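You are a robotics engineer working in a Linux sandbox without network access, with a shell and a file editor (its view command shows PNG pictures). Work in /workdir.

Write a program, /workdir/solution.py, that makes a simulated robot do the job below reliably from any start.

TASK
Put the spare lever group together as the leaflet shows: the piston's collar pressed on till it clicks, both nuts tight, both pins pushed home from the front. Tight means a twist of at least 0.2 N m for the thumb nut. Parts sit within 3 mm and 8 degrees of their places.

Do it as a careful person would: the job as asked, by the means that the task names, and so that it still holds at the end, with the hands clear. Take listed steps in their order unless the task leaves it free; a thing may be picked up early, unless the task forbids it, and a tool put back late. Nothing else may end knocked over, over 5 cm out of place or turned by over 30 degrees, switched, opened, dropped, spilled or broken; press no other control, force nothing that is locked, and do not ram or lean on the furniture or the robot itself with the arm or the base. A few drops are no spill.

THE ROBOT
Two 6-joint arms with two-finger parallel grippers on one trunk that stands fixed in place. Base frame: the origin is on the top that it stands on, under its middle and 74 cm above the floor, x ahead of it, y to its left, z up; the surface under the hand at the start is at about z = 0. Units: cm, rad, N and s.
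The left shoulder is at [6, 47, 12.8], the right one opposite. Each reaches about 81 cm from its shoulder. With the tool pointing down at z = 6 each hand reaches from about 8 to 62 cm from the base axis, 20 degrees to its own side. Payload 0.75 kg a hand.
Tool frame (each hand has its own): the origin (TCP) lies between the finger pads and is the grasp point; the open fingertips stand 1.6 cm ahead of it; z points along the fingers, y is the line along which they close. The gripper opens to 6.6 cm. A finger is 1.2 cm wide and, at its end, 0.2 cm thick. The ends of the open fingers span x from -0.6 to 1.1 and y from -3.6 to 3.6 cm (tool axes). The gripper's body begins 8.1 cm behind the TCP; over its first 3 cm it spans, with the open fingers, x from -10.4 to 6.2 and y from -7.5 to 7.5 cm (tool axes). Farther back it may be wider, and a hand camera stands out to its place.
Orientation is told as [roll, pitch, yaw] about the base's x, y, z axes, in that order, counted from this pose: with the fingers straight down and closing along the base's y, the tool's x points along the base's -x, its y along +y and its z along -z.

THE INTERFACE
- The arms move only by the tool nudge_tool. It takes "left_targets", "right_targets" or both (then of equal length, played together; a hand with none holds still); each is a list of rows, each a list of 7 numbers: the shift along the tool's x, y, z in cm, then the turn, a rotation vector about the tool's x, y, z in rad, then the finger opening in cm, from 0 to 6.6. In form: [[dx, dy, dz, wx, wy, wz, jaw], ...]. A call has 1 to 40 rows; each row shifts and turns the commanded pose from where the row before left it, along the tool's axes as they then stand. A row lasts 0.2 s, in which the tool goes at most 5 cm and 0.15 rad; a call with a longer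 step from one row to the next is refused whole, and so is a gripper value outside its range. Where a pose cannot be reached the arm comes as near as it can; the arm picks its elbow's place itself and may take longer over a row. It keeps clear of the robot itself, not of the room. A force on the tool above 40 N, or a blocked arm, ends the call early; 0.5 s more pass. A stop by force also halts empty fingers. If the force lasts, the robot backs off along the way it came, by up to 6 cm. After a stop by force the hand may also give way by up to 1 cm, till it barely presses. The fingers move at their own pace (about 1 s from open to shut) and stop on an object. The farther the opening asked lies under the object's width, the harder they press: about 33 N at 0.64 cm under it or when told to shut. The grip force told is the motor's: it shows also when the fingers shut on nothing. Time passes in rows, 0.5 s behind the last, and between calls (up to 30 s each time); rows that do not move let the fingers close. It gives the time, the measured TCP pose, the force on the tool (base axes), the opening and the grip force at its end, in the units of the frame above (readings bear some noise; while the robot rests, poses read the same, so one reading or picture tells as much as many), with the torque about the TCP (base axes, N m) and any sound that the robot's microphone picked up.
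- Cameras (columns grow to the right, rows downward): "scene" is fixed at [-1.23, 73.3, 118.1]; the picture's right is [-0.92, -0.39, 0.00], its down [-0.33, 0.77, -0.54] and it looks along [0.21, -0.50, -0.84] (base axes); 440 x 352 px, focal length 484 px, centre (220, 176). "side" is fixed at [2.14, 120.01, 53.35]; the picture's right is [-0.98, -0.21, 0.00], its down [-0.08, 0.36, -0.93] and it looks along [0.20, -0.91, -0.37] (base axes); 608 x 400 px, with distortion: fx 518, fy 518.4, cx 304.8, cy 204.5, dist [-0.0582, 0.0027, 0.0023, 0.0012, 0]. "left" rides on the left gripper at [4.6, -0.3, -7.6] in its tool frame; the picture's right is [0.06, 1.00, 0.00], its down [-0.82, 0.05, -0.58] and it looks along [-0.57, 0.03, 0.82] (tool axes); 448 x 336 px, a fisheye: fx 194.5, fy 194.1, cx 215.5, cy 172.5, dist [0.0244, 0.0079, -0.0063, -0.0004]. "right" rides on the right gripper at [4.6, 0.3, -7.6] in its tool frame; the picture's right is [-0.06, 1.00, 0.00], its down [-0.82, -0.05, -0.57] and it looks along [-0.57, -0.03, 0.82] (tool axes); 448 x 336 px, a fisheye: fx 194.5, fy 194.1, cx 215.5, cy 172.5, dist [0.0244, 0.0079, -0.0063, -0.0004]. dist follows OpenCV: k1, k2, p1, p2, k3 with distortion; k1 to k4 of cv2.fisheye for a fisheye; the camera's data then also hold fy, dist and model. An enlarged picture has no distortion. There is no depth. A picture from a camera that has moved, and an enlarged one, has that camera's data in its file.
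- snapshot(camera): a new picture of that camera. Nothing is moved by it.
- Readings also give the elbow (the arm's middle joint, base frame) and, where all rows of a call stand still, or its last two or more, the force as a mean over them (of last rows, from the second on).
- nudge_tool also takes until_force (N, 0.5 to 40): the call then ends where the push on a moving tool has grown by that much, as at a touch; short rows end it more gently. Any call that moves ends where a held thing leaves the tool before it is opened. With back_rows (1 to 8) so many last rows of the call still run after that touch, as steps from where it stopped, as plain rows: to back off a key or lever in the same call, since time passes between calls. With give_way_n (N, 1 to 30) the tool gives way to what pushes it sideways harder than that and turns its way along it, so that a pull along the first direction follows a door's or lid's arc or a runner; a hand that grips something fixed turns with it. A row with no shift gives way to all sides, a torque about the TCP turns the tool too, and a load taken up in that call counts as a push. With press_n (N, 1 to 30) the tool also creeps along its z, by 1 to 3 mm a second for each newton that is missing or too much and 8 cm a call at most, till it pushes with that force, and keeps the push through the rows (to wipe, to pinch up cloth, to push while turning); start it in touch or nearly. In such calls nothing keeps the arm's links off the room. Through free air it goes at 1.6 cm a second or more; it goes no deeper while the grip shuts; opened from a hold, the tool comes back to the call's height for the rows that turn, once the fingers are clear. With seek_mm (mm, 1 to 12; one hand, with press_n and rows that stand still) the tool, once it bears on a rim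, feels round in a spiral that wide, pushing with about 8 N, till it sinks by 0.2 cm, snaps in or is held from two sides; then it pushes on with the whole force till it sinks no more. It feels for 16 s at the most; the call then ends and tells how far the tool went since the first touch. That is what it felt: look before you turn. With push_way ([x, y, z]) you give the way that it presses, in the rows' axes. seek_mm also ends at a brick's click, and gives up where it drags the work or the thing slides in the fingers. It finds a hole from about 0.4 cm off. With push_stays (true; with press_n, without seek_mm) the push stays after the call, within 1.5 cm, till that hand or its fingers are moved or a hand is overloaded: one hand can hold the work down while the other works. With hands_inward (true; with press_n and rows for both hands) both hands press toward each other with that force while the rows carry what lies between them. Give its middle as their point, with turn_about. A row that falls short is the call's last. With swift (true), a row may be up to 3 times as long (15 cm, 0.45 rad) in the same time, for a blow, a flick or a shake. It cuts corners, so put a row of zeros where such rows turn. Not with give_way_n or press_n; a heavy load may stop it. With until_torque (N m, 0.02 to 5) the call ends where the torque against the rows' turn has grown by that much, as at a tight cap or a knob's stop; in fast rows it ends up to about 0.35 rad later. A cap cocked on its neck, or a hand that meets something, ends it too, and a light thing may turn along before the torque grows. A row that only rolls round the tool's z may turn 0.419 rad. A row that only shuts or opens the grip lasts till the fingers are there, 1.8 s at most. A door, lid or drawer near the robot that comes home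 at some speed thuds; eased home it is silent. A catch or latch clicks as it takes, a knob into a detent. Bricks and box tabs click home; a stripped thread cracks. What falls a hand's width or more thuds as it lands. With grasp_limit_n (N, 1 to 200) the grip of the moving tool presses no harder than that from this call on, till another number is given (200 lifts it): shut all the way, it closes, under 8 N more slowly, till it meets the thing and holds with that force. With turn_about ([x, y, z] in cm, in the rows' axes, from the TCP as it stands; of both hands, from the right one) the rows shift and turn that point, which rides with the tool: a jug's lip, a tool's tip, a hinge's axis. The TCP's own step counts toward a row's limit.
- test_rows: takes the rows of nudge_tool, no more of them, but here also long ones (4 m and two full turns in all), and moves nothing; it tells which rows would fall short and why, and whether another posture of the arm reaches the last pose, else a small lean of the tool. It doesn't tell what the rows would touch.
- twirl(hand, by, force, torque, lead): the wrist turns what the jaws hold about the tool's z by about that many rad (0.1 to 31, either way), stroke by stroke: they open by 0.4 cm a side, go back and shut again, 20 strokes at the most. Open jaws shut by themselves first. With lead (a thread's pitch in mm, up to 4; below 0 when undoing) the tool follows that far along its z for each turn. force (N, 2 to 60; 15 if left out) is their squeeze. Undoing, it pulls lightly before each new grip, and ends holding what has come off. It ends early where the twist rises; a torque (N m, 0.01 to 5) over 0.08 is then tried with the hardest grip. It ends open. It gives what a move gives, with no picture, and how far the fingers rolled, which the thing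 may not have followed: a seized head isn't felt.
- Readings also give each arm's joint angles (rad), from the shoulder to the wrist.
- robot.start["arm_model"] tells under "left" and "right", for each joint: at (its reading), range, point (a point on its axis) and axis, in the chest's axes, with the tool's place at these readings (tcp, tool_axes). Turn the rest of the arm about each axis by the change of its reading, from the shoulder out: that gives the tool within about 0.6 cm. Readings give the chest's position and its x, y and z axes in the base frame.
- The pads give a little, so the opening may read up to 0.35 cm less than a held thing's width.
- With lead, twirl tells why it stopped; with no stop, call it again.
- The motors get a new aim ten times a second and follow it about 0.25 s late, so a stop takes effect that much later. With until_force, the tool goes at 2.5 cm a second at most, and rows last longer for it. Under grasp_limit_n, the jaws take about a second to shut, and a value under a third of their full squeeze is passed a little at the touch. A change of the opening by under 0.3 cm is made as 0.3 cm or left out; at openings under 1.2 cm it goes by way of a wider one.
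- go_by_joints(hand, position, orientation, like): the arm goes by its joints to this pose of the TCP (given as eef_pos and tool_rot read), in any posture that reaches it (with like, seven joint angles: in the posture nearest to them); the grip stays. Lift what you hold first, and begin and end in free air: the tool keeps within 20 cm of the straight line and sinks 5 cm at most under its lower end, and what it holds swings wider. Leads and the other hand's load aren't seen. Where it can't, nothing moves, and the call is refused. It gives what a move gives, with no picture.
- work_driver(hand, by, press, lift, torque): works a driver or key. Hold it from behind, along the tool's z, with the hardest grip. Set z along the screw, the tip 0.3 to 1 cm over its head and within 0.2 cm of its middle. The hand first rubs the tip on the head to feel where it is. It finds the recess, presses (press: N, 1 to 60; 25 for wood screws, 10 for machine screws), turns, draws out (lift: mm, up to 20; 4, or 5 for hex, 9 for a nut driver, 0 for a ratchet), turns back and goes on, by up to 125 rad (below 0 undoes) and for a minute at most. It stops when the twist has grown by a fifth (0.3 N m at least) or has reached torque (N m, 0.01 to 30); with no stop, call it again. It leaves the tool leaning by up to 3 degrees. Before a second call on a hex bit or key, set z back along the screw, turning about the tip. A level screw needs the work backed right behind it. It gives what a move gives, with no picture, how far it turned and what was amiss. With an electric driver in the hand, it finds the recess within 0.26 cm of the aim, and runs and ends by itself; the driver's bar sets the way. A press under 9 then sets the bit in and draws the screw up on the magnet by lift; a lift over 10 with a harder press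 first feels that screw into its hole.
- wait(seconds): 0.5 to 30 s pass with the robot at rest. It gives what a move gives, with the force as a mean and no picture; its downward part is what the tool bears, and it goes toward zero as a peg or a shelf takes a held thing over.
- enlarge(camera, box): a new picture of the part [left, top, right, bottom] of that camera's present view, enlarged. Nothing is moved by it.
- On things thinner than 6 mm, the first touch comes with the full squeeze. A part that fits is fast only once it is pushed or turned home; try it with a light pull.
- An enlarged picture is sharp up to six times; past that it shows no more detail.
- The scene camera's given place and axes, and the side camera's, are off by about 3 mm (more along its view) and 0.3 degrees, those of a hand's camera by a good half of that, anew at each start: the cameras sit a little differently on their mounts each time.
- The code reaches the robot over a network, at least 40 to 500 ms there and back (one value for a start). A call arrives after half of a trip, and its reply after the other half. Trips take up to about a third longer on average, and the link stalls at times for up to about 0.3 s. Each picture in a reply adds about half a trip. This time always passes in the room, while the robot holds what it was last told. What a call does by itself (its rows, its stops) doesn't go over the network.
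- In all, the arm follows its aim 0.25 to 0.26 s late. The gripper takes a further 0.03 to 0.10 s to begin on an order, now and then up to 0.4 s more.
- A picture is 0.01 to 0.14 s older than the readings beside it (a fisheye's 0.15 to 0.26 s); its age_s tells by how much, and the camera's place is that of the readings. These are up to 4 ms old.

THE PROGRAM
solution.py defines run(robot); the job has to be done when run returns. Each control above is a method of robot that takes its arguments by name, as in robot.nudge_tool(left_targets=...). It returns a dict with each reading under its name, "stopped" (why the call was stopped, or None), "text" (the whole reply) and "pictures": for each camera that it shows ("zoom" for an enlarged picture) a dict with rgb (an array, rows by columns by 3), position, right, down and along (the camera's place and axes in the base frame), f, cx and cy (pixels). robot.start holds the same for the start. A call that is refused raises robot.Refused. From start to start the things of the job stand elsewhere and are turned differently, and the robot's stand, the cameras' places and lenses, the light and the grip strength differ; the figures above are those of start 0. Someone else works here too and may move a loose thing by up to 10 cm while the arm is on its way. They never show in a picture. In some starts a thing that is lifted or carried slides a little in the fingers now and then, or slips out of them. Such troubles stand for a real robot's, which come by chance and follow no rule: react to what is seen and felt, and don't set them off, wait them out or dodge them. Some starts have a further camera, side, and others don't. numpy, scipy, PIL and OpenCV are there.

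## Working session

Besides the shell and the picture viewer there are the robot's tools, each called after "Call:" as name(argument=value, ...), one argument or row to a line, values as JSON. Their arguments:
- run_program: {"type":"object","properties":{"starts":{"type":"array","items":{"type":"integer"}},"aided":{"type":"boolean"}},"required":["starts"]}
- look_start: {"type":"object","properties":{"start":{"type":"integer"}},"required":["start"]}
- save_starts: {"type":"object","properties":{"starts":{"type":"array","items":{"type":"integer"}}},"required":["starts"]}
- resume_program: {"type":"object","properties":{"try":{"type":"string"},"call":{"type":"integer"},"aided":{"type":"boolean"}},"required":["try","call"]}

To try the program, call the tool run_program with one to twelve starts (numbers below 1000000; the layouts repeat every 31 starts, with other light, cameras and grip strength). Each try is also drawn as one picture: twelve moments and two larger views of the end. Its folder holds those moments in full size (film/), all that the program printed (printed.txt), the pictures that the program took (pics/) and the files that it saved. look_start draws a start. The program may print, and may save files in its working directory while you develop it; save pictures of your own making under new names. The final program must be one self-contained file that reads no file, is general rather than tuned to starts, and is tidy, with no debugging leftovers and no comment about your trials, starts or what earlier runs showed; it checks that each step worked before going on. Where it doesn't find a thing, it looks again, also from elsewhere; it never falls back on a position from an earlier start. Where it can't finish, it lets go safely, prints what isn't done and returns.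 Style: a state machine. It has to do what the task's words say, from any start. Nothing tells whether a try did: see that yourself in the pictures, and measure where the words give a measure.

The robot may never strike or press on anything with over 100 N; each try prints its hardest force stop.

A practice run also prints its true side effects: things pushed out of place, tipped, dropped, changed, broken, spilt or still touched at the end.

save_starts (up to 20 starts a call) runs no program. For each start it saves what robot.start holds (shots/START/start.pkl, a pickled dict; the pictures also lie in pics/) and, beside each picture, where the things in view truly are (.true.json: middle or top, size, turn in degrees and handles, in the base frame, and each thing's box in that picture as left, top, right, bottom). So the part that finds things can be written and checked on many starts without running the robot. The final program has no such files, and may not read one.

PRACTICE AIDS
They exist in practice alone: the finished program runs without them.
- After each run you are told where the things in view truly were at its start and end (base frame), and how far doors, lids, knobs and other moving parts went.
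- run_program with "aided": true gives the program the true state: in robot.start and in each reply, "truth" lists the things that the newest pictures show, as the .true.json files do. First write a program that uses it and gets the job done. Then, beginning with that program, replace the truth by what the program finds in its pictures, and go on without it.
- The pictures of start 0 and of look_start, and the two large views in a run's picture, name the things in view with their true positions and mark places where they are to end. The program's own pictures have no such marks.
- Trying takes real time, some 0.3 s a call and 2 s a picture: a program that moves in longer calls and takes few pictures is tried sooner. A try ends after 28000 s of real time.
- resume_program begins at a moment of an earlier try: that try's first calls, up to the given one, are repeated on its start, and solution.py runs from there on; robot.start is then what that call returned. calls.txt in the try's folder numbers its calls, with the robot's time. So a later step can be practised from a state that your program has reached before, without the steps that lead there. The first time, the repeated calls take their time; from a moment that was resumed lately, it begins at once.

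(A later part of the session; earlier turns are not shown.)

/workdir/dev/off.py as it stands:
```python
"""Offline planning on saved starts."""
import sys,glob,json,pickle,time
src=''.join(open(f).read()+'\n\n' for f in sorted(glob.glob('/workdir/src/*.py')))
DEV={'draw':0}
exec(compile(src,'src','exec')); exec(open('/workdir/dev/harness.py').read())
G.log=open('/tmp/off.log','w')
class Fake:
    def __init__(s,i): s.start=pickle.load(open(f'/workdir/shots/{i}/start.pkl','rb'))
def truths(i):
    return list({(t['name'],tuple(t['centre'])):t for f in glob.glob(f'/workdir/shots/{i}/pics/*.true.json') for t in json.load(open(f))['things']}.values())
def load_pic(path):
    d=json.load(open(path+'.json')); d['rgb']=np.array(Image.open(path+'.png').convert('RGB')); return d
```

Call:
run_program(
  starts=[82,94,95,98,99,100,102,103,104,106,107,118],
  aided=true,
)

```text
start 82: the program ran to its end; ended at 1372 s after 831 calls; force stops 0; side effects: none; picture: runs/055_start82/film.png
truly, at the start (base frame, cm): spare group head middle [21.5, 3.7, 7.9], turned -75.0 degrees; cylinder liner middle [32.3, 29.1, 3.2], turned -88.0 degrees; piston middle [47.3, 26.7, 6.4], turned -85.0 degrees; piston seal middle [46.4, 9.0, 0.4], turned 91.0 degrees; piston seal middle [41.4, -2.0, 0.4], turned -14.0 degrees; spacer ring middle [16.1, 26.2, 0.4], turned 98.0 degrees; cylinder cover middle [32.5, -18.1, 2.3], turned -89.0 degrees; hand lever middle [44.1, -24.5, 3.9], turned -89.0 degrees; cross pin middle [35.5, -27.5, 3.4], turned -89.0 degrees; cross pin middle [35.6, -32.5, 3.4], turned -89.0 degrees; piston collar middle [38.5, 10.5, 0.8], turned -89.0 degrees; thumb nut middle [25.6, -27.2, 1.6], turned -89.0 degrees; thumb nut middle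 [25.7, -33.2, 1.6], turned -89.0 degrees; parts board middle [35.1, -24.5, 2.4], turned -89.0 degrees; lever group leaflet middle [63.9, -3.4, 13.3], turned -91.0 degrees
truly, at the end (base frame, cm): spare group head middle [21.5, 3.7, 7.9], turned -75.0 degrees; cylinder liner middle [20.5, 7.5, 6.4], turned -100.0 degrees; piston middle [20.5, 7.5, 9.4], turned -75.0 degrees; piston seal middle [20.5, 7.5, 5.8], turned 102.0 degrees; piston seal middle [20.5, 7.5, 4.2], turned 4.0 degrees; spacer ring middle [20.5, 7.6, 5.0], turned 98.0 degrees; cylinder cover middle [20.5, 7.5, 10.1], turned -75.0 degrees; hand lever middle [22.0, 2.3, 14.8], turned -74.0 degrees; cross pin middle [18.8, 12.1, 14.8], turned -71.0 degrees; cross pin middle [20.1, 7.4, 14.8], turned -75.0 degrees; piston collar middle [20.5, 7.5, 7.1], turned -120.0 degrees; thumb nut middle [16.0, 6.4, 11.4], turned -140.0 degrees; thumb nut middle [24.9, 8.8, 11.4], turned -61.0 degrees; mill crank middle [41.6, 49.2, 16.3], turned -90.0 degrees; crank nut middle [41.6, 53.4, 16.3], turned -90.0 degrees; mill hopper middle [41.6, 53.4, 11.5], turned -90.0 degrees
[831] The lever group is put together.
calls 831 t 1372.4 real 1182 cpu 102

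start 94: the program ran to its end; ended at 1433 s after 848 calls; force stops 0; side effects: none; picture: runs/055_start94/film.png
truly, at the start (base frame, cm): spare group head middle [23.4, 8.9, 7.9], turned -102.0 degrees; cylinder liner middle [47.9, 23.4, 3.2], turned -120.0 degrees; piston middle [44.1, 35.9, 6.4], turned -99.0 degrees; piston seal middle [35.8, 41.3, 0.4], turned -61.0 degrees; piston seal middle [41.5, 12.2, 0.4], turned -153.0 degrees; spacer ring middle [25.0, 39.7, 0.4], turned 92.0 degrees; cylinder cover middle [36.4, -17.5, 2.3], turned -124.0 degrees; hand lever middle [42.3, -29.4, 3.9], turned -124.0 degrees; cross pin middle [33.5, -27.0, 3.4], turned -124.0 degrees; cross pin middle [30.7, -31.1, 3.4], turned -124.0 degrees; piston collar middle [37.1, 26.4, 0.8], turned -92.0 degrees; thumb nut middle [25.6, -21.1, 1.6], turned -124.0 degrees; thumb nut middle [20.6, -26.3, 1.6], turned 165.0 degrees; parts board middle [34.8, -24.3, 2.4], turned -124.0 degrees; lever group leaflet middle [64.2, 3.4, 13.3], turned -90.0 degrees; mill crank middle [41.6, 49.2, 16.3], turned -90.0 degrees
truly, at the end (base frame, cm): spare group head middle [23.4, 9.0, 7.9], turned -102.0 degrees; cylinder liner middle [24.3, 12.9, 6.4], turned -57.0 degrees; piston middle [24.3, 12.8, 9.4], turned -102.0 degrees; piston seal middle [24.3, 12.8, 4.2], turned -30.0 degrees; piston seal middle [24.3, 12.8, 5.8], turned -176.0 degrees; spacer ring middle [24.3, 12.8, 5.0], turned 78.0 degrees; cylinder cover middle [24.2, 12.8, 10.1], turned 78.0 degrees; hand lever middle [23.2, 7.5, 14.8], turned -102.0 degrees; cross pin middle [24.9, 17.6, 14.8], turned -99.0 degrees; cross pin middle [23.9, 12.9, 14.8], turned -97.0 degrees; piston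 collar middle [24.3, 12.8, 7.1], turned -130.0 degrees; thumb nut middle [19.8, 13.8, 11.4], turned -131.0 degrees; thumb nut middle [28.8, 11.9, 11.4], turned 147.0 degrees; mill crank middle [41.6, 49.2, 16.3], turned -90.0 degrees; crank nut middle [41.6, 53.4, 16.3], turned -90.0 degrees; mill hopper middle [41.6, 53.4, 11.5], turned -90.0 degrees
[487] T: start a thumb nut: the thumb nut is not where it was
[848] The lever group is put together.
calls 848 t 1433.3 real 1284 cpu 161

start 95: the program ran to its end; ended at 1494 s after 905 calls; force stops 0; side effects: none; picture: runs/055_start95/film.png
truly, at the start (base frame, cm): spare group head middle [32.9, 3.6, 7.9], turned -80.0 degrees; cylinder liner middle [21.7, 38.0, 3.2], turned -173.0 degrees; piston middle [49.1, 34.1, 6.4], turned -100.0 degrees; piston seal middle [36.0, 32.9, 0.4], turned 53.0 degrees; piston seal middle [14.2, 13.0, 0.4], turned 42.0 degrees; spacer ring middle [47.2, 20.2, 0.4], turned -112.0 degrees; cylinder cover middle [24.7, -17.2, 2.3], turned -91.0 degrees; hand lever middle [36.1, -23.9, 3.9], turned -91.0 degrees; cross pin middle [27.5, -26.7, 3.4], turned -91.0 degrees; cross pin middle [27.4, -31.7, 3.4], turned -91.0 degrees; piston collar middle [39.5, 22.7, 0.8], turned -121.0 degrees; thumb nut middle [17.3, -24.8, 1.6], turned 13.0 degrees; thumb nut middle [17.5, -32.1, 1.6], turned -91.0 degrees; parts board middle [27.1, -23.7, 2.4], turned -91.0 degrees; lever group leaflet middle [64.5, 4.0, 13.3], turned -89.0 degrees; mill crank middle [41.6, 49.2, 16.3], turned -90.0 degrees
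truly, at the end (base frame, cm): spare group head middle [32.9, 3.6, 7.9], turned -80.0 degrees; cylinder liner middle [32.2, 7.5, 6.4], turned 169.0 degrees; piston middle [32.2, 7.5, 9.4], turned 100.0 degrees; piston seal middle [32.1, 7.5, 4.2], turned 9.0 degrees; piston seal middle [32.1, 7.5, 5.8], turned 13.0 degrees; spacer ring middle [32.1, 7.5, 5.0], turned -23.0 degrees; cylinder cover middle [32.1, 7.5, 10.1], turned 100.0 degrees; hand lever middle [33.2, 2.2, 14.8], turned -80.0 degrees; cross pin middle [30.9, 12.2, 14.8], turned -76.0 degrees; cross pin middle [31.7, 7.4, 14.8], turned -75.0 degrees; piston collar middle [32.2, 7.5, 7.1], turned -138.0 degrees; thumb nut middle [27.6, 6.7, 11.4], turned -69.0 degrees; thumb nut middle [36.7, 8.4, 11.4], turned -43.0 degrees; mill crank middle [41.6, 49.2, 16.3], turned -90.0 degrees; crank nut middle [41.6, 53.4, 16.3], turned -90.0 degrees; mill hopper middle [41.6, 53.4, 11.5], turned -90.0 degrees
[172] T: put the first seal on: the grip on the seal is 4.16 cm wide
[905] The lever group is put together.
calls 905 t 1494.2 real 1226 cpu 104

start 98: the program ran to its end; ended at 1581 s after 894 calls; force stops 0; side effects: none; picture: runs/055_start98/film.png
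truly, at the start (base frame, cm): spare group head middle [36.8, -7.1, 7.9], turned 12.0 degrees; cylinder liner middle [37.6, 12.2, 3.2], turned 84.0 degrees; piston middle [43.6, 23.6, 6.4], turned -108.0 degrees; piston seal middle [21.6, 22.0, 0.4], turned 66.0 degrees; piston seal middle [13.9, 1.3, 0.4], turned -15.0 degrees; spacer ring middle [30.5, 26.8, 0.4], turned 137.0 degrees; cylinder cover middle [35.6, -24.0, 2.3], turned -95.0 degrees; hand lever middle [46.5, -31.5, 3.9], turned -95.0 degrees; cross pin middle [37.7, -33.7, 3.4], turned -95.0 degrees; cross pin middle [37.3, -38.7, 3.4], turned -95.0 degrees; piston collar middle [25.7, 14.2, 0.8], turned -96.0 degrees; thumb nut middle [26.0, -31.9, 1.6], turned 175.0 degrees; thumb nut middle [27.4, -38.4, 1.6], turned -95.0 degrees; crank nut middle [41.6, 43.4, 16.3], turned -90.0 degrees; mill hopper middle [41.6, 43.4, 11.5], turned -90.0 degrees; mill crank middle [41.6, 39.2, 16.3], turned -90.0 degrees
truly, at the end (base frame, cm): spare group head middle [36.8, -7.1, 7.9], turned 12.0 degrees; cylinder liner middle [33.0, -7.9, 6.4], turned 155.0 degrees; piston middle [33.0, -8.0, 9.4], turned 12.0 degrees; piston seal middle [32.9, -7.9, 5.8], turned -151.0 degrees; piston seal middle [32.9, -7.9, 4.2], turned -18.0 degrees; spacer ring middle [33.0, -8.0, 5.0], turned -92.0 degrees; cylinder cover middle [33.0, -7.9, 10.1], turned -168.0 degrees; hand lever middle [38.2, -6.8, 14.8], turned 12.0 degrees; cross pin middle [28.4, -9.5, 14.8], turned 12.0 degrees; cross pin middle [33.0, -8.3, 14.8], turned 13.0 degrees; piston collar middle [33.0, -8.0, 7.1], turned -52.0 degrees; thumb nut middle [33.9, -12.4, 11.4], turned 113.0 degrees; thumb nut middle [32.0, -3.4, 11.4], turned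 -32.0 degrees; crank nut middle [41.6, 43.4, 16.3], turned -90.0 degrees; mill crank middle [41.6, 39.2, 16.3], turned -90.0 degrees; mill hopper middle [41.6, 43.4, 11.5], turned -90.0 degrees
[235] T: put the spacer ring on: the spacer ring is not where it was
[894] The lever group is put together.
calls 894 t 1580.5 real 1251 cpu 104

start 99: the program ran to its end; ended at 1318 s after 799 calls; force stops 0; side effects: none; picture: runs/055_start99/film.png
truly, at the start (base frame, cm): spare group head middle [23.3, -0.9, 7.9], turned -154.0 degrees; cylinder liner middle [38.3, 18.1, 3.2], turned 11.0 degrees; piston middle [42.7, 27.5, 6.4], turned -118.0 degrees; piston seal middle [15.1, 18.6, 0.4], turned 135.0 degrees; piston seal middle [41.1, -0.8, 0.4], turned 45.0 degrees; spacer ring middle [25.9, 31.8, 0.4], turned 49.0 degrees; cylinder cover middle [22.0, -18.7, 2.3], turned -96.0 degrees; hand lever middle [32.8, -26.4, 3.9], turned -96.0 degrees; cross pin middle [23.9, -28.4, 3.4], turned -96.0 degrees; cross pin middle [23.4, -33.4, 3.4], turned -96.0 degrees; piston collar middle [25.2, 15.9, 0.8], turned -120.0 degrees; thumb nut middle [14.2, -26.9, 1.6], turned -96.0 degrees; thumb nut middle [13.6, -32.9, 1.6], turned -96.0 degrees; crank nut middle [36.6, 48.4, 16.3], turned -90.0 degrees; mill crank middle [36.6, 44.2, 16.3], turned -90.0 degrees; mill hopper middle [36.6, 48.4, 11.5], turned -90.0 degrees
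truly, at the end (base frame, cm): spare group head middle [23.3, -0.9, 7.9], turned -154.0 degrees; cylinder liner middle [27.0, 0.8, 6.4], turned -143.0 degrees; piston middle [26.9, 0.8, 9.4], turned -154.0 degrees; piston seal middle [26.9, 0.8, 5.8], turned -143.0 degrees; piston seal middle [26.9, 0.8, 4.2], turned 21.0 degrees; spacer ring middle [26.9, 0.8, 5.0], turned 28.0 degrees; cylinder cover middle [26.9, 0.8, 10.1], turned -155.0 degrees; hand lever middle [22.0, -1.6, 14.8], turned -154.0 degrees; cross pin middle [31.0, 3.3, 14.8], turned -151.0 degrees; cross pin middle [26.7, 1.2, 14.8], turned -150.0 degrees; piston collar middle [26.9, 0.8, 7.1], turned -64.0 degrees; thumb nut middle [25.0, 5.0, 11.4], turned -140.0 degrees; thumb nut middle [28.9, -3.3, 11.4], turned 41.0 degrees; crank nut middle [36.6, 48.4, 16.3], turned -90.0 degrees; mill crank middle [36.6, 44.2, 16.3], turned -90.0 degrees; mill hopper middle [36.6, 48.4, 11.5], turned -90.0 degrees
[799] The lever group is put together.
calls 799 t 1318.0 real 1077 cpu 86

start 100: the program ran to its end; ended at 1633 s after 929 calls; force stops 0; side effects: none; picture: runs/055_start100/film.png
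truly, at the start (base frame, cm): spare group head middle [38.2, -10.4, 7.9], turned -2.0 degrees; cylinder liner middle [20.1, -7.7, 3.2], turned 103.0 degrees; piston middle [47.6, 24.2, 6.4], turned -82.0 degrees; piston seal middle [35.1, 18.2, 0.4], turned 108.0 degrees; piston seal middle [36.8, 26.3, 0.4], turned 78.0 degrees; spacer ring middle [24.6, 9.3, 0.4], turned -165.0 degrees; cylinder cover middle [36.3, -29.2, 2.3], turned -90.0 degrees; hand lever middle [47.9, -35.7, 3.9], turned -90.0 degrees; cross pin middle [39.3, -38.6, 3.4], turned -90.0 degrees; cross pin middle [39.3, -43.6, 3.4], turned -90.0 degrees; piston collar middle [38.1, 4.8, 0.8], turned -103.0 degrees; thumb nut middle [29.1, -36.3, 1.6], turned -150.0 degrees; thumb nut middle [29.7, -46.2, 1.6], turned 47.0 degrees; crank nut middle [41.6, 43.4, 16.3], turned -90.0 degrees; mill crank middle [41.6, 39.2, 16.3], turned -90.0 degrees; mill hopper middle [41.6, 43.4, 11.5], turned -90.0 degrees
truly, at the end (base frame, cm): spare group head middle [38.2, -10.4, 7.9], turned -2.0 degrees; cylinder liner middle [34.2, -10.3, 6.4], turned 108.0 degrees; piston middle [34.3, -10.2, 9.4], turned 178.0 degrees; piston seal middle [34.2, -10.2, 4.2], turned 156.0 degrees; piston seal middle [34.2, -10.2, 5.8], turned 34.0 degrees; spacer ring middle [34.2, -10.2, 5.0], turned -100.0 degrees; cylinder cover middle [34.3, -10.2, 10.1], turned 177.0 degrees; hand lever middle [39.6, -10.3, 14.8], turned -2.0 degrees; cross pin middle [29.4, -10.5, 14.8], turned -1.0 degrees; cross pin middle [34.3, -10.6, 14.8], turned -2.0 degrees; piston collar middle [34.3, -10.2, 7.1], turned -146.0 degrees; thumb nut middle [34.4, -5.7, 11.4], turned -105.0 degrees; thumb nut middle [34.0, -14.8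, 11.4], turned 24.0 degrees; crank nut middle [41.6, 43.4, 16.3], turned -90.0 degrees; mill crank middle [41.6, 39.2, 16.3], turned -90.0 degrees; mill hopper middle [41.6, 43.4, 11.5], turned -90.0 degrees
[197] T: put the first seal on: the seal is not where it was
[929] The lever group is put together.
calls 929 t 1632.5 real 1250 cpu 101

start 102: the program ran to its end; ended at 1471 s after 911 calls; force stops 0; side effects: none; picture: runs/055_start102/film.png
truly, at the start (base frame, cm): spare group head middle [32.7, -6.7, 7.9], turned -84.0 degrees; cylinder liner middle [19.4, 9.4, 3.2], turned 123.0 degrees; piston middle [39.7, 23.3, 6.4], turned -118.0 degrees; piston seal middle [19.2, -1.9, 0.4], turned -154.0 degrees; piston seal middle [10.3, 25.7, 0.4], turned -172.0 degrees; spacer ring middle [48.1, -1.4, 0.4], turned 65.0 degrees; cylinder cover middle [30.1, -25.4, 2.3], turned -89.0 degrees; hand lever middle [41.7, -31.7, 3.9], turned -89.0 degrees; cross pin middle [33.2, -34.8, 3.4], turned -89.0 degrees; cross pin middle [33.3, -39.8, 3.4], turned -89.0 degrees; piston collar middle [37.6, 8.9, 0.8], turned -92.0 degrees; thumb nut middle [23.3, -34.5, 1.6], turned -89.0 degrees; thumb nut middle [23.4, -40.5, 1.6], turned -89.0 degrees; crank nut middle [41.6, 43.4, 16.3], turned -90.0 degrees; mill hopper middle [41.6, 43.4, 11.5], turned -90.0 degrees; mill crank middle [41.6, 39.2, 16.3], turned -90.0 degrees
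truly, at the end (base frame, cm): spare group head middle [32.7, -6.7, 7.9], turned -84.0 degrees; cylinder liner middle [32.4, -2.7, 6.4], turned 96.0 degrees; piston middle [32.4, -2.7, 9.4], turned 96.0 degrees; piston seal middle [32.4, -2.7, 4.2], turned -153.0 degrees; piston seal middle [32.4, -2.7, 5.8], turned -9.0 degrees; cylinder cover middle [32.3, -2.7, 10.1], turned -85.0 degrees; hand lever middle [32.9, -8.2, 14.8], turned -84.0 degrees; cross pin middle [31.5, 2.0, 14.8], turned -81.0 degrees; cross pin middle [31.9, -2.8, 14.8], turned -83.0 degrees; piston collar middle [32.4, -2.7, 7.1], turned -99.0 degrees; thumb nut middle [27.7, -3.2, 11.4], turned 168.0 degrees; thumb nut middle [36.9, -2.3, 11.4], turned 102.0 degrees; crank nut middle [41.6, 43.4, 16.3], turned -90.0 degrees; mill crank middle [41.6, 39.2, 16.3], turned -90.0 degrees; mill hopper middle [41.6, 43.4, 11.5], turned -90.0 degrees; ring burr middle [41.6, 43.4, 8.0], turned -90.0 degrees
[201] T: put the spacer ring on: the right arm stopped in row 5 (right hand): the held thing left the tool; the
[301] T: put the collar on: the left arm stopped in row 5 (left hand): the held thing left the tool; the comman
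[791] T: put a pin in: the pin does not come out
[911] The lever group is put together.
calls 911 t 1470.7 real 1178 cpu 96

start 103: the program ran to its end; ended at 1755 s after 928 calls; force stops 0; side effects: none; picture: runs/055_start103/film.png
truly, at the start (base frame, cm): spare group head middle [36.3, 4.2, 7.9], turned -90.0 degrees; cylinder liner middle [44.6, 23.1, 3.2], turned 109.0 degrees; piston middle [44.7, 34.3, 6.4], turned -83.0 degrees; piston seal middle [13.1, 35.5, 0.4], turned -31.0 degrees; piston seal middle [23.8, 10.5, 0.4], turned -175.0 degrees; spacer ring middle [22.0, 21.5, 0.4], turned 154.0 degrees; cylinder cover middle [30.3, -17.8, 2.3], turned -111.0 degrees; hand lever middle [38.6, -28.2, 3.9], turned -111.0 degrees; cross pin middle [29.5, -27.7, 3.4], turned -111.0 degrees; cross pin middle [27.7, -32.4, 3.4], turned -111.0 degrees; piston collar middle [33.5, 23.2, 0.8], turned -76.0 degrees; thumb nut middle [20.5, -23.6, 1.6], turned -111.0 degrees; thumb nut middle [18.8, -30.2, 1.6], turned -149.0 degrees; parts board middle [30.2, -24.8, 2.4], turned -111.0 degrees; lever group leaflet middle [64.0, 4.4, 13.3], turned -90.0 degrees; mill crank middle [41.6, 49.2, 16.3], turned -90.0 degrees
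truly, at the end (base frame, cm): spare group head middle [36.3, 4.2, 7.9], turned -90.0 degrees; cylinder liner middle [36.4, 8.2, 6.4], turned 21.0 degrees; piston middle [36.3, 8.1, 9.4], turned 90.0 degrees; piston seal middle [36.3, 8.1, 5.8], turned 67.0 degrees; spacer ring middle [36.3, 8.2, 5.0], turned 158.0 degrees; cylinder cover middle [36.3, 8.1, 10.1], turned 89.0 degrees; hand lever middle [36.3, 2.7, 14.8], turned -90.0 degrees; cross pin middle [35.9, 13.0, 14.8], turned -88.0 degrees; cross pin middle [35.9, 8.1, 14.8], turned -85.0 degrees; thumb nut middle [40.9, 8.2, 11.4], turned 125.0 degrees; thumb nut middle [31.7, 8.2, 11.4], turned -173.0 degrees; mill crank middle [41.6, 49.2, 16.3], turned -90.0 degrees; crank nut middle [41.6, 53.4, 16.3], turned -90.0 degrees; mill hopper middle [41.6, 53.4, 11.5], turned -90.0 degrees; ring burr middle [41.6, 53.4, 8.0], turned -90.0 degrees; worn cone burr middle [27.6, 46.4, 2.0], turned -90.0 degrees
[928] The lever group is put together.
calls 928 t 1754.3 real 1365 cpu 113

start 104: the program ran to its end; ended at 1540 s after 917 calls; force stops 0; side effects: none; picture: runs/055_start104/film.png
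truly, at the start (base frame, cm): spare group head middle [36.6, 6.1, 7.9], turned -93.0 degrees; cylinder liner middle [23.1, 9.8, 3.2], turned 133.0 degrees; piston middle [47.5, 33.5, 6.4], turned -79.0 degrees; piston seal middle [17.4, 31.3, 0.4], turned -158.0 degrees; piston seal middle [37.0, 33.2, 0.4], turned 134.0 degrees; spacer ring middle [49.0, 16.5, 0.4], turned 136.0 degrees; cylinder cover middle [31.5, -17.6, 2.3], turned -121.0 degrees; hand lever middle [37.9, -29.2, 3.9], turned -121.0 degrees; cross pin middle [29.1, -27.2, 3.4], turned -121.0 degrees; cross pin middle [26.5, -31.5, 3.4], turned -121.0 degrees; piston collar middle [27.3, 26.7, 0.8], turned -60.0 degrees; thumb nut middle [20.9, -21.7, 1.6], turned -121.0 degrees; thumb nut middle [17.2, -28.3, 1.6], turned -85.0 degrees; parts board middle [30.3, -24.5, 2.4], turned -121.0 degrees; lever group leaflet middle [64.1, 1.8, 13.3], turned -89.0 degrees; mill crank middle [41.6, 49.2, 16.3], turned -90.0 degrees
truly, at the end (base frame, cm): spare group head middle [36.6, 6.1, 7.9], turned -93.0 degrees; cylinder liner middle [36.9, 10.1, 6.4], turned 132.0 degrees; piston middle [36.8, 10.1, 9.4], turned -94.0 degrees; piston seal middle [36.9, 10.1, 4.2], turned -49.0 degrees; piston seal middle [36.9, 10.1, 5.8], turned 45.0 degrees; spacer ring middle [36.9, 10.1, 5.0], turned 87.0 degrees; cylinder cover middle [36.8, 10.1, 10.1], turned 87.0 degrees; hand lever middle [36.6, 4.7, 14.8], turned -93.0 degrees; cross pin middle [36.7, 14.9, 14.8], turned -83.0 degrees; cross pin middle [36.4, 10.1, 14.8], turned -64.0 degrees; piston collar middle [36.8, 10.1, 7.1], turned -76.0 degrees; thumb nut middle [32.2, 10.4, 11.4], turned -144.0 degrees; thumb nut middle [41.4, 9.8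, 11.4], turned 67.0 degrees; mill crank middle [41.6, 49.2, 16.3], turned -90.0 degrees; crank nut middle [41.6, 53.4, 16.3], turned -90.0 degrees; mill hopper middle [41.6, 53.4, 11.5], turned -90.0 degrees
[808] T: put a pin in: the pin does not come out
[917] The lever group is put together.
calls 917 t 1540.4 real 1281 cpu 104

start 106: the program ran to its end; ended at 1646 s after 855 calls; force stops 0; side effects: none; picture: runs/055_start106/film.png
truly, at the start (base frame, cm): spare group head middle [40.4, -1.2, 7.9], turned -140.0 degrees; cylinder liner middle [20.6, 3.1, 3.2], turned -56.0 degrees; piston middle [47.5, 25.6, 6.4], turned -84.0 degrees; piston seal middle [38.3, 35.8, 0.4], turned -99.0 degrees; piston seal middle [23.2, 31.4, 0.4], turned 175.0 degrees; spacer ring middle [46.4, 17.0, 0.4], turned 76.0 degrees; cylinder cover middle [24.3, -21.4, 2.3], turned -95.0 degrees; hand lever middle [35.2, -28.9, 3.9], turned -95.0 degrees; cross pin middle [26.4, -31.1, 3.4], turned -95.0 degrees; cross pin middle [26.0, -36.0, 3.4], turned -95.0 degrees; piston collar middle [35.0, 19.5, 0.8], turned 141.0 degrees; thumb nut middle [16.6, -29.8, 1.6], turned -95.0 degrees; thumb nut middle [16.1, -35.8, 1.6], turned -95.0 degrees; parts board middle [26.3, -28.0, 2.4], turned -95.0 degrees; lever group leaflet middle [63.9, -1.7, 13.3], turned -90.0 degrees; mill crank middle [41.6, 44.2, 16.3], turned -90.0 degrees
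truly, at the end (base frame, cm): spare group head middle [40.4, -1.2, 7.9], turned -140.0 degrees; cylinder liner middle [43.4, 1.4, 6.4], turned -28.0 degrees; piston middle [43.4, 1.3, 9.4], turned -140.0 degrees; piston seal middle [43.4, 1.4, 5.8], turned 129.0 degrees; piston seal middle [43.4, 1.3, 4.2], turned -27.0 degrees; spacer ring middle [43.4, 1.4, 5.0], turned 107.0 degrees; cylinder cover middle [43.4, 1.3, 10.1], turned 40.0 degrees; hand lever middle [39.3, -2.2, 14.8], turned -140.0 degrees; cross pin middle [46.8, 4.8, 14.8], turned -137.0 degrees; cross pin middle [43.0, 1.7, 14.8], turned 17.0 degrees; piston collar middle [43.4, 1.3, 7.1], turned 46.0 degrees; thumb nut middle [46.4, -2.1, 11.4], turned 177.0 degrees; thumb nut middle [40.5, 4.9, 11.4], turned -71.0 degrees; crank nut middle [41.6, 48.4, 16.3], turned -90.0 degrees; mill crank middle [41.6, 44.2, 16.3], turned -90.0 degrees; mill hopper middle [41.6, 48.4, 11.5], turned -90.0 degrees
[345] T: press the collar till it clicks: the collar has not clicked
[855] The lever group is put together.
calls 855 t 1645.7 real 1267 cpu 112

start 107: the program ran to its end; ended at 1672 s after 788 calls; force stops 0; side effects: none; picture: runs/055_start107/film.png
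truly, at the start (base frame, cm): spare group head middle [26.9, -8.4, 7.9], turned 7.0 degrees; cylinder liner middle [41.6, 5.4, 3.2], turned -69.0 degrees; piston middle [34.1, 23.3, 6.4], turned -94.0 degrees; piston seal middle [14.0, 16.2, 0.4], turned 80.0 degrees; piston seal middle [36.1, 15.5, 0.4], turned 126.0 degrees; spacer ring middle [46.5, -4.4, 0.4], turned -24.0 degrees; cylinder cover middle [27.6, -29.9, 2.3], turned -68.0 degrees; hand lever middle [40.7, -31.7, 3.9], turned -68.0 degrees; cross pin middle [33.9, -37.6, 3.4], turned -68.0 degrees; cross pin middle [35.8, -42.2, 3.4], turned -68.0 degrees; piston collar middle [45.0, 15.2, 0.8], turned -96.0 degrees; thumb nut middle [23.8, -39.6, 1.6], turned 154.0 degrees; thumb nut middle [26.8, -46.5, 1.6], turned -68.0 degrees; crank nut middle [41.6, 43.4, 16.3], turned -90.0 degrees; mill hopper middle [41.6, 43.4, 11.5], turned -90.0 degrees; mill crank middle [41.6, 39.2, 16.3], turned -90.0 degrees
truly, at the end (base frame, cm): spare group head middle [26.9, -8.4, 7.9], turned 7.0 degrees; cylinder liner middle [23.0, -8.9, 6.4], turned 3.0 degrees; piston middle [23.1, -8.9, 9.4], turned -173.0 degrees; piston seal middle [23.0, -8.9, 4.2], turned -106.0 degrees; piston seal middle [23.0, -8.9, 5.8], turned -67.0 degrees; spacer ring middle [23.1, -8.9, 5.0], turned 73.0 degrees; cylinder cover middle [23.0, -8.9, 10.1], turned 7.0 degrees; hand lever middle [28.4, -8.2, 14.8], turned 7.0 degrees; cross pin middle [18.3, -10.0, 14.8], turned 10.0 degrees; cross pin middle [23.1, -9.4, 14.8], turned 5.0 degrees; piston collar middle [23.1, -8.9, 7.1], turned 176.0 degrees; thumb nut middle [23.5, -13.5, 11.4], turned 141.0 degrees; thumb nut middle [22.4, -4.3, 11.4], turned -41.0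 degrees; crank nut middle [41.6, 43.4, 16.3], turned -90.0 degrees; mill crank middle [41.6, 39.2, 16.3], turned -90.0 degrees; mill hopper middle [41.6, 43.4, 11.5], turned -90.0 degrees
[384] T: start a thumb nut: the thumb nut is not where it was
[719] T: put a pin in: the right arm fell short
[726] T: put a pin in: the right arm fell short
[788] The lever group is put together.
calls 788 t 1671.8 real 1169 cpu 88

start 118: the program ran to its end; ended at 1851 s after 1134 calls; force stops 0; side effects: none; picture: runs/055_start118/film.png
truly, at the start (base frame, cm): spare group head middle [46.1, 2.4, 7.9], turned 91.0 degrees; cylinder liner middle [30.1, -3.8, 3.2], turned 19.0 degrees; piston middle [45.8, 25.0, 6.4], turned -109.0 degrees; piston seal middle [23.2, 25.9, 0.4], turned 177.0 degrees; piston seal middle [20.9, 3.6, 0.4], turned 124.0 degrees; spacer ring middle [43.3, 17.8, 0.4], turned 10.0 degrees; cylinder cover middle [24.6, -28.6, 2.3], turned -60.0 degrees; hand lever middle [37.9, -28.6, 3.9], turned -60.0 degrees; cross pin middle [31.8, -35.4, 3.4], turned -60.0 degrees; cross pin middle [34.3, -39.7, 3.4], turned -60.0 degrees; piston collar middle [34.4, 13.0, 0.8], turned 103.0 degrees; thumb nut middle [23.0, -39.9, 1.6], turned -60.0 degrees; thumb nut middle [26.0, -45.1, 1.6], turned -60.0 degrees; parts board middle [30.0, -33.0, 2.4], turned -60.0 degrees; mill crank middle [41.6, 39.2, 16.3], turned -90.0 degrees; lever group leaflet middle [64.6, -6.4, 13.3], turned -91.0 degrees
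truly, at the end (base frame, cm): spare group head middle [44.2, -0.3, 7.9], turned 79.0 degrees; cylinder liner middle [43.4, -4.2, 6.4], turned 11.0 degrees; piston middle [43.5, -4.2, 9.4], turned 79.0 degrees; piston seal middle [43.5, -4.2, 5.8], turned 65.0 degrees; cylinder cover middle [43.5, -4.2, 10.1], turned 79.0 degrees; hand lever middle [44.5, 1.0, 14.8], turned 79.0 degrees; cross pin middle [42.9, -9.1, 14.8], turned -90.0 degrees; cross pin middle [43.9, -4.3, 14.8], turned 69.0 degrees; piston collar middle [43.5, -4.2, 7.1], turned 121.0 degrees; thumb nut middle [38.9, -3.4, 11.4], turned 27.0 degrees; thumb nut middle [48.0, -5.1, 11.4], turned 94.0 degrees; crank nut middle [41.6, 43.4, 16.3], turned -90.0 degrees; mill crank middle [41.6, 39.2, 16.3], turned -90.0 degrees; mill hopper middle [41.6, 43.4, 11.5], turned -90.0 degrees; ring burr middle [41.6, 43.4, 8.0], turned -90.0 degrees; cone burr middle [41.6, 43.4, 8.6], turned -90.0 degrees
[222] T: put the first seal on: the seal is not where it was
[277] T: put the first seal on: the seal is not seen in the liner
[343] T: put the spacer ring on: the spacer ring is not seen in the liner
[1047] T: put a pin in: the pin is hidden
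[1134] The lever group is put together.
calls 1134 t 1850.5 real 1465 cpu 125
```

```bash
cd /workdir; cat dev/fin.py | head -30; python3 dev/fin.py runs/055_start* 2>&1 | cut -c1-200 | tail -14; awk '$1>=274 && $1<=290' runs/055_start118/log.txt | cut -c1-170 | head -40
```

```text
"""final truth in the head's frame"""
exec(open('/workdir/dev/off.py').read())
for run in sys.argv[1:]:
    T={}
    for n,name,k,r in pickle.load(open(f'/workdir/runs/{run}/calls.pkl','rb')):
        L=truth_list(r)
        for nm in {t['name'] for t in L}:
            mine=[t for t in L if t['name']==nm]
            if len(mine)>=len(T.get(nm,[])): T[nm]=mine
    H=inv(true_pose(T['spare group head'][0]))
    print(run,*[f"{nm[-5:]} {carry(H,t['centre'])-c}" for nm,c in (('hand lever',(5.42,0,14.8)),('cross pin',(0,-.39,14.8)),('thumb nut',(0,0,11.4)),('piston collar',(0,0,7.0))) for t in T.get(nm,[])])
Traceback (most recent call last):
  File "/workdir/dev/fin.py", line 5, in <module>
    for n,name,k,r in pickle.load(open(f'/workdir/runs/{run}/calls.pkl','rb')):
                                  ~~~~^^^^^^^^^^^^^^^^^^^^^^^^^^^^^^^^^^^^^^^
FileNotFoundError: [Errno 2] No such file or directory: '/workdir/runs/runs/055_start100/calls.pkl'
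 274  391.5    . nudge l 12  pos [42.79 -3.76 19.75] F [ 0.   1.2 -5.7] M [-0.12 -0.14  0.02] w 5.64 0.0  
 274  391.5  STATE check | put the first seal on | real 391 cpu 47
 274  391.5  sees_stacked(left,seal)
 274  391.5   -> False
 274  391.5  sees_stacked(right,seal)
 275  391.5     see group head NONE
 275  391.5   -> False
 275  391.5  sees_stacked(scene,seal)
 276  391.5     see group head OK score 0.38 n 718 chi 2.4 off [-0.   -0.15  0.05] [0.3 0.1 0.1] sd 0.24 err [ 0.09 -0.07 -0.  ] tilt 0.1/0 yaw 78.8/79.0 cpu 0.3
 276  391.5   -> False
 276  391.5  sees_stacked(side,seal)
 277  391.5     see group head OK score 0.64 n 779 chi 3.0 off [ 0.03 -0.08  0.06] [-0.2 -0.1 -0.1] sd 0.24 err [ 0.07 -0.11  0.  ] tilt 0.0/0 yaw 78.9/79.0 cpu 0.4
 277  391.5   -> False
 277  391.5  TRACE check
 277  391.5  CHECKPOINT t277 277
 277  391.5  PRINT Trouble while trying to put the first seal on: the seal is not seen in the liner
 277  391.5  STATE recover | put the first seal on | real 394 cpu 48
 277  391.5  check_load(left,_)
 277  391.5  retreat(left)
 277  391.5  check_load(right,_)
 277  391.5  retreat(right)
 277  391.5  STATE search | put the first seal on | real 394 cpu 48
 277  391.5  search()
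 278  394.6   . nudge l 3  pos [42.8  -3.77 20.07] F [-1.   0.9 -4. ] M [-0.13 -0.11 -0.03] w 6.6 0.1  
 278  394.6   search_with(left)
 279  394.6    seen_at_haunt(left,seal)
 279  394.6     sees_stacked(left,seal)
 279  394.6      -> False
 279  394.6     sees_stacked(left,seal)
 279  394.6      -> False
 279  394.6     -> False
 279  394.6    spot(left,seal,_)
 279  394.6     -> False
 279  394.6   search_with(right)
 280  394.6    seen_at_haunt(right,seal)
 280  394.6     sees_stacked(right,seal)
 281  394.6        see group head NONE
 281  394.6      -> False
 281  394.6     sees_stacked(right,seal)
 282  394.6        see group head NONE
```

```bash
cd /workdir; python3 dev/fin.py $(cd runs; ls -d 055_start*) 2>&1 | cut -c1-220; awk '$1>=322 && $1<=372' runs/055_start106/log.txt | grep -av "shove\|^.*-> " | cut -c1-150 | head -70
```

```text
055_start100 lever [-0.02  0.15  0.  ] s pin [-4.79 -0.02  0.  ] s pin [0.11 0.05 0.  ] b nut [0.04 4.56 0.  ] b nut [-0.04 -4.54  0.  ] ollar [0.1  0.06 0.1 ]
055_start102 lever [0.09 0.04 0.  ] s pin [-4.78  0.11  0.  ] s pin [0.04 0.   0.  ] b nut [-0.   -4.61  0.  ] b nut [0.06 4.64 0.  ] ollar [-0.01  0.12  0.1 ]
055_start103 lever [0.08 0.   0.  ] s pin [-4.8  -0.01  0.  ] s pin [ 0.1  -0.01  0.  ] b nut [0.  4.6 0. ] b nut [ 0.  -4.6  0. ] ollar [0.1 0.  0.1]
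055_start104 lever [-0.02  0.07  0.  ] s pin [-4.79  0.03  0.  ] s pin [ 0.02 -0.02  0.  ] b nut [-0.06 -4.62  0.  ] b nut [0.05 4.6  0.  ] ollar [-0.   -0.01  0.1 ]
055_start106 lever [0.07 0.06 0.  ] s pin [-4.76 -0.09  0.  ] s pin [ 0.14 -0.16  0.  ] b nut [-0.02  4.55  0.  ] b nut [ 0.   -4.61  0.  ] ollar [0.09 0.01 0.1 ]
055_start107 lever [0.09 0.02 0.  ] s pin [-4.73 -0.15  0.  ] s pin [ 0.11 -0.14  0.  ] b nut [ 0.   -4.65  0.  ] b nut [0.03 4.62 0.  ] ollar [ 0.17 -0.03  0.1 ]
055_start118 lever [-0.09 -0.05  0.  ] s pin [-4.89 -0.01  0.  ] s pin [ 0.02 -0.08  0.  ] b nut [-0.05  4.61  0.  ] b nut [ 0.01 -4.65  0.  ] ollar [ 0.04 -0.06  0.1 ]
055_start82 lever [0.06 0.12 0.  ] s pin [-4.81 -0.04  0.  ] s pin [ 0.06 -0.    0.  ] b nut [-0.03 -4.61  0.  ] b nut [-0.05  4.6   0.  ] ollar [0.07 0.02 0.1 ]
055_start94 lever [0.09 0.12 0.  ] s pin [-4.72  0.07  0.  ] s pin [0.08 0.07 0.  ] b nut [ 0.05 -4.52  0.  ] b nut [0.04 4.68 0.  ] ollar [0.1  0.09 0.1 ]
055_start95 lever [0.01 0.05 0.  ] s pin [-4.82 -0.09  0.  ] s pin [ 0.05 -0.13  0.  ] b nut [ 0.03 -4.68  0.  ] b nut [-0.07  4.58  0.  ] ollar [ 0.04 -0.01  0.1 ]
055_start98 lever [0.01 0.   0.  ] s pin [-4.72 -0.21  0.  ] s pin [0.03 0.01 0.  ] b nut [ 0.06 -4.58  0.  ] b nut [0.07 4.62 0.  ] ollar [ 0.1  -0.09  0.1 ]
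055_start99 lever [0.06 0.06 0.  ] s pin [-4.76 -0.01  0.  ] s pin [ 0.02 -0.01  0.  ] b nut [-0.11 -4.56  0.  ] b nut [0.02 4.61 0.  ] ollar [0.02 0.05 0.1 ]
 322  538.9    . nudge l 12  pos [43.6   0.95 12.39] F [-10.4  14.   -3.7] M [-0.17 -0.08  0.01] w 2.55 0.1  
 322  538.9      settled across 0.08 along -0.08 turn 0.2 band [1.38 1.02 1.29 1.06 0.83 0.75]
 323  540.7   . nudge l 4  pos [43.61  0.94 12.41] F [-9.3 10.3 -1.8] M [-0.18 -0.04 -0.03] w 1.85 0.0  
 324  540.7     see group head OK score 0.71 n 253 chi 2.7 off [ 0.02  0.06 -0.01] [ 0.1 -0.   0. ] sd 0.06 err [0.02 0.09 0.01] tilt 0.0/0 yaw -139.4
 324  540.7     see piston OK score 0.65 n 133 chi 1.6 off [-0.02 -0.05  0.01] [-0.1 -0.  -0. ] sd 0.04 err [ 0.07  0.11 -0.01] tilt 0.2/0 yaw -138.9/
 324  540.7     settled across 0.07 along 0.13 turn 0.2 band [1.38 1.02 1.29 1.06 0.83 0.75]
 324  540.7   ease(left,_,0.70)
 325  543.1    . nudge l 4  pos [43.65  0.83 11.72] F [-9.7 11.7 -2.9] M [-0.11  0.05 -0.02] w 1.85 0.1  
 326  544.8    . nudge l 4  pos [43.59  0.93 10.88] F [ 11.1 -15.7   2.2] M [0.18 0.13 0.04] w 1.85 0.1  
 327  546.2    . nudge l 3  pos [43.56  0.96 10.06] F [ 12.  -15.1   1.3] M [0.15 0.12 0.  ] w 1.85 0.1  
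 327  546.2   push_down(left,4.50,37.00)
 328  548.0     . nudge l 5  pos [43.49  1.    9.96] F [  9.2 -11.6   1.1] M [0.12 0.03 0.02] w 1.85 0.1  
 329  549.8     . nudge l 5  pos [43.49  1.02  9.86] F [ 10.7 -12.9   1.7] M [ 0.2   0.12 -0.03] w 1.85 0.0  
 330  551.7     . nudge l 5  pos [43.5   0.99  9.79] F [ 10.7 -13.7   3.3] M [0.18 0.13 0.  ] w 1.85 0.1  
 331  553.5     . nudge l 5  pos [43.51  0.97  9.8 ] F [ 10.6 -13.8   1.6] M [0.15 0.13 0.  ] w 1.85 0.1  
 332  555.5     . nudge l 6  pos [43.53  0.92  9.82] F [ 1.5 -2.  -1.2] M [-0.18 -0.07 -0.04] w 1.85 0.1  
 333  557.5     . nudge l 6  pos [43.56  0.88  9.81] F [ 6.9 -7.8  3.9] M [0.13 0.22 0.02] w 1.85 0.0  
 334  559.5     . nudge l 6  pos [43.56  0.87  9.79] F [ 7.6 -9.   8.3] M [0.2  0.25 0.  ] w 1.85 0.1  
 335  561.7     . nudge l 6  pos [43.66  0.77  9.76] F [ 6.3 -7.4 10.9] M [0.19 0.25 0.03] w 1.85 0.1  
 336  563.7     . nudge l 6  pos [43.66  0.76  9.75] F [ 5.6 -7.7 11.6] M [ 0.19  0.26 -0.02] w 1.85 0.0  
 337  565.7     . nudge l 6  pos [43.66  0.74  9.75] F [ 5.8 -6.1 14.5] M [0.21 0.3  0.  ] w 1.85 0.1  
 338  567.7     . nudge l 6  pos [43.67  0.73  9.75] F [ 5.1 -4.7 16.5] M [0.23 0.32 0.02] w 1.85 0.1  
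 339  569.7     . nudge l 6  pos [43.68  0.69  9.77] F [ 3.5 -4.4 18.8] M [0.26 0.29 0.01] w 1.85 0.0  
 340  571.7     . nudge l 6  pos [43.67  0.68  9.76] F [ 1.2 -2.  19.7] M [ 0.33  0.27 -0.01] w 1.85 0.1  
 341  573.8     . nudge l 6  pos [43.72  0.6   9.76] F [ 0.7 -1.  21.6] M [ 0.34  0.29 -0.01] w 1.85 0.0  
 342  580.0     . nudge l 27  pos [43.31  1.16 10.92] F [-6.4  8.6 -3.9] M [-0.1  -0.18  0.01] w 1.85 0.0  
 342  580.0   ease(left,_,1.50)
 343  582.8    . nudge l 10  pos [43.51  1.04 12.67] F [-9.1 12.8 -4. ] M [-0.11 -0.17  0.04] w 1.85 0.1  
 344  584.4   . nudge l 3  pos [43.46  0.93 12.79] F [-11.   13.6  -3.5] M [-0.1  -0.17  0.  ] w 2.55 0.1  
 344  584.4   withdraw(left,_)
 345  587.7    . nudge l 12  pos [43.06  1.15 20.8 ] F [ 11.5 -14.8   5.9] M [ 0.14  0.17 -0.02] w 2.55 0.1  
 345  587.7  TRACE press_collar < fasten
 345  587.7  CHECKPOINT t345 345
 345  587.7  PRINT Trouble while trying to press the collar till it clicks: the collar has not clicked
 345  587.7  STATE recover | press the collar till it clicks | real 540 cpu 65
 345  587.7  check_load(left,_)
 345  587.7  retreat(left)
 345  587.7  check_load(right,_)
 345  587.7  retreat(right)
 345  587.7  STATE fasten | press the collar till it clicks | real 540 cpu 65
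 345  587.7  press_collar(collar,piston)
 345  587.7   stand_over(collar,_,2.80,2.60,_)
 346  589.4    . nudge l 3  pos [43.04  1.17 20.82] F [ 11.  -13.1   3.7] M [0.09 0.16 0.02] w 2.55 0.0  
 346  589.4    approach(left,_)
 346  589.4     park(right)
 346  589.4     travel(left,_,_)
 346  589.4      check_table(left)
 348  591.1      . nudge l 2  pos [43.39  1.03 19.98] F [-11.3  12.9  -5.2] M [-0.1  -0.12 -0.01] w 2.55 0.1  
 348  591.1    sight(left,group head)
 349  591.1       see group head OK score 0.73 n 481 chi 0.4 off [ 0.01 -0.03 -0.04] [0.1 0.  0. ] sd 0.13 err [-0.    0.1   0.01] tilt 0.0/0 yaw -139
 350  595.0    . nudge l 12  pos [43.54  0.92 12.5 ] F [-10.5  13.2  -3.8] M [-0.09 -0.07 -0.03] w 2.55 0.1  
 350  595.0      settled across 0.05 along 0.02 turn 0.2 band [1.38 1.   1.2  1.06 0.83 0.75]
 351  596.8   . nudge l 4  pos [43.47  0.88 12.54] F [-8.7 12.1 -2.6] M [-0.19 -0.04 -0.04] w 1.89 0.3  
 352  596.8     see group head OK score 0.72 n 255 chi 2.9 off [-0.02  0.06 -0.01] [ 0.1 -0.1  0. ] sd 0.06 err [0.02 0.07 0.01] tilt 0.0/0 yaw -139.4
 352  596.8     see piston OK score 0.62 n 133 chi 2.0 off [-0.04  0.    0.03] [0.1 0.1 0.1] sd 0.04 err [-0.01  0.16 -0.01] tilt 0.2/0 yaw -139.0/-13
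 353  598.7   . nudge l 2  pos [43.46  0.92 12.11] F [ 3.5 -4.4  3.4] M [0.14 0.15 0.01] w 1.85 0.2  
 354  600.1   . nudge l 2  pos [43.41  0.91 12.36] F [ 10.9 -12.3   0.6] M [ 0.14  0.16 -0.02] w 1.89 0.0  
 355  601.3   . nudge l 2  pos [43.45  0.88 12.54] F [ 8.2 -8.9  2.8] M [-0.08  0.    0.  ] w 1.89 0.3  
 356  602.5   . nudge l 2  pos [43.46  0.87 12.52] F [ 2.9 -2.8  3.6] M [0.13 0.15 0.03] w 1.89 0.4  
 357  603.7   . nudge l 2  pos [43.38  0.95 12.3 ] F [-9.3 11.7 -3.4] M [-0.2  -0.09 -0.05] w 1.89 0.0  
 357  603.7     settled across 0.13 along -0.03 turn 0.9 band [1.38 0.99 0.97 1.06 0.72 0.75]
 357  603.7   ease(left,_,0.70)
 358  605.1    . nudge l 3  pos [43.43  0.9  11.62] F [ 3.5 -2.9  4.4] M [0.12 0.17 0.  ] w 1.89 0.4  
 359  606.6    . nudge l 3  pos [43.44  0.88 10.98] F [ 3.6 -3.   4.2] M [0.12 0.15 0.02] w 1.89 0.3  
 360  608.2    . nudge l 4  pos [43.4   0.9  10.16] F [ 3.2 -3.3  5.2] M [ 0.17  0.15 -0.02] w 1.89 0.2  
 360  608.2   push_down(left,4.50,37.00)
 361  610.0     . nudge l 5  pos [43.44  0.88  9.97] F [ 2.9 -2.2  3.8] M [0.12 0.13 0.01] w 1.89 0.5  
 362  611.8     . nudge l 5  pos [43.44  0.86  9.8 ] F [ 1.6 -2.5  6. ] M [ 0.13  0.17 -0.02] w 1.89 0.5  
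 363  613.6     . nudge l 5  pos [43.52  0.73  9.76] F [ 4.7 -6.  12.4] M [ 0.17  0.31 -0.04] w 1.89 0.0  
 364  615.4     . nudge l 5  pos [43.53  0.7   9.76] F [ 5.3 -6.  15. ] M [ 0.21  0.33 -0.03] w 1.89 0.4  
```

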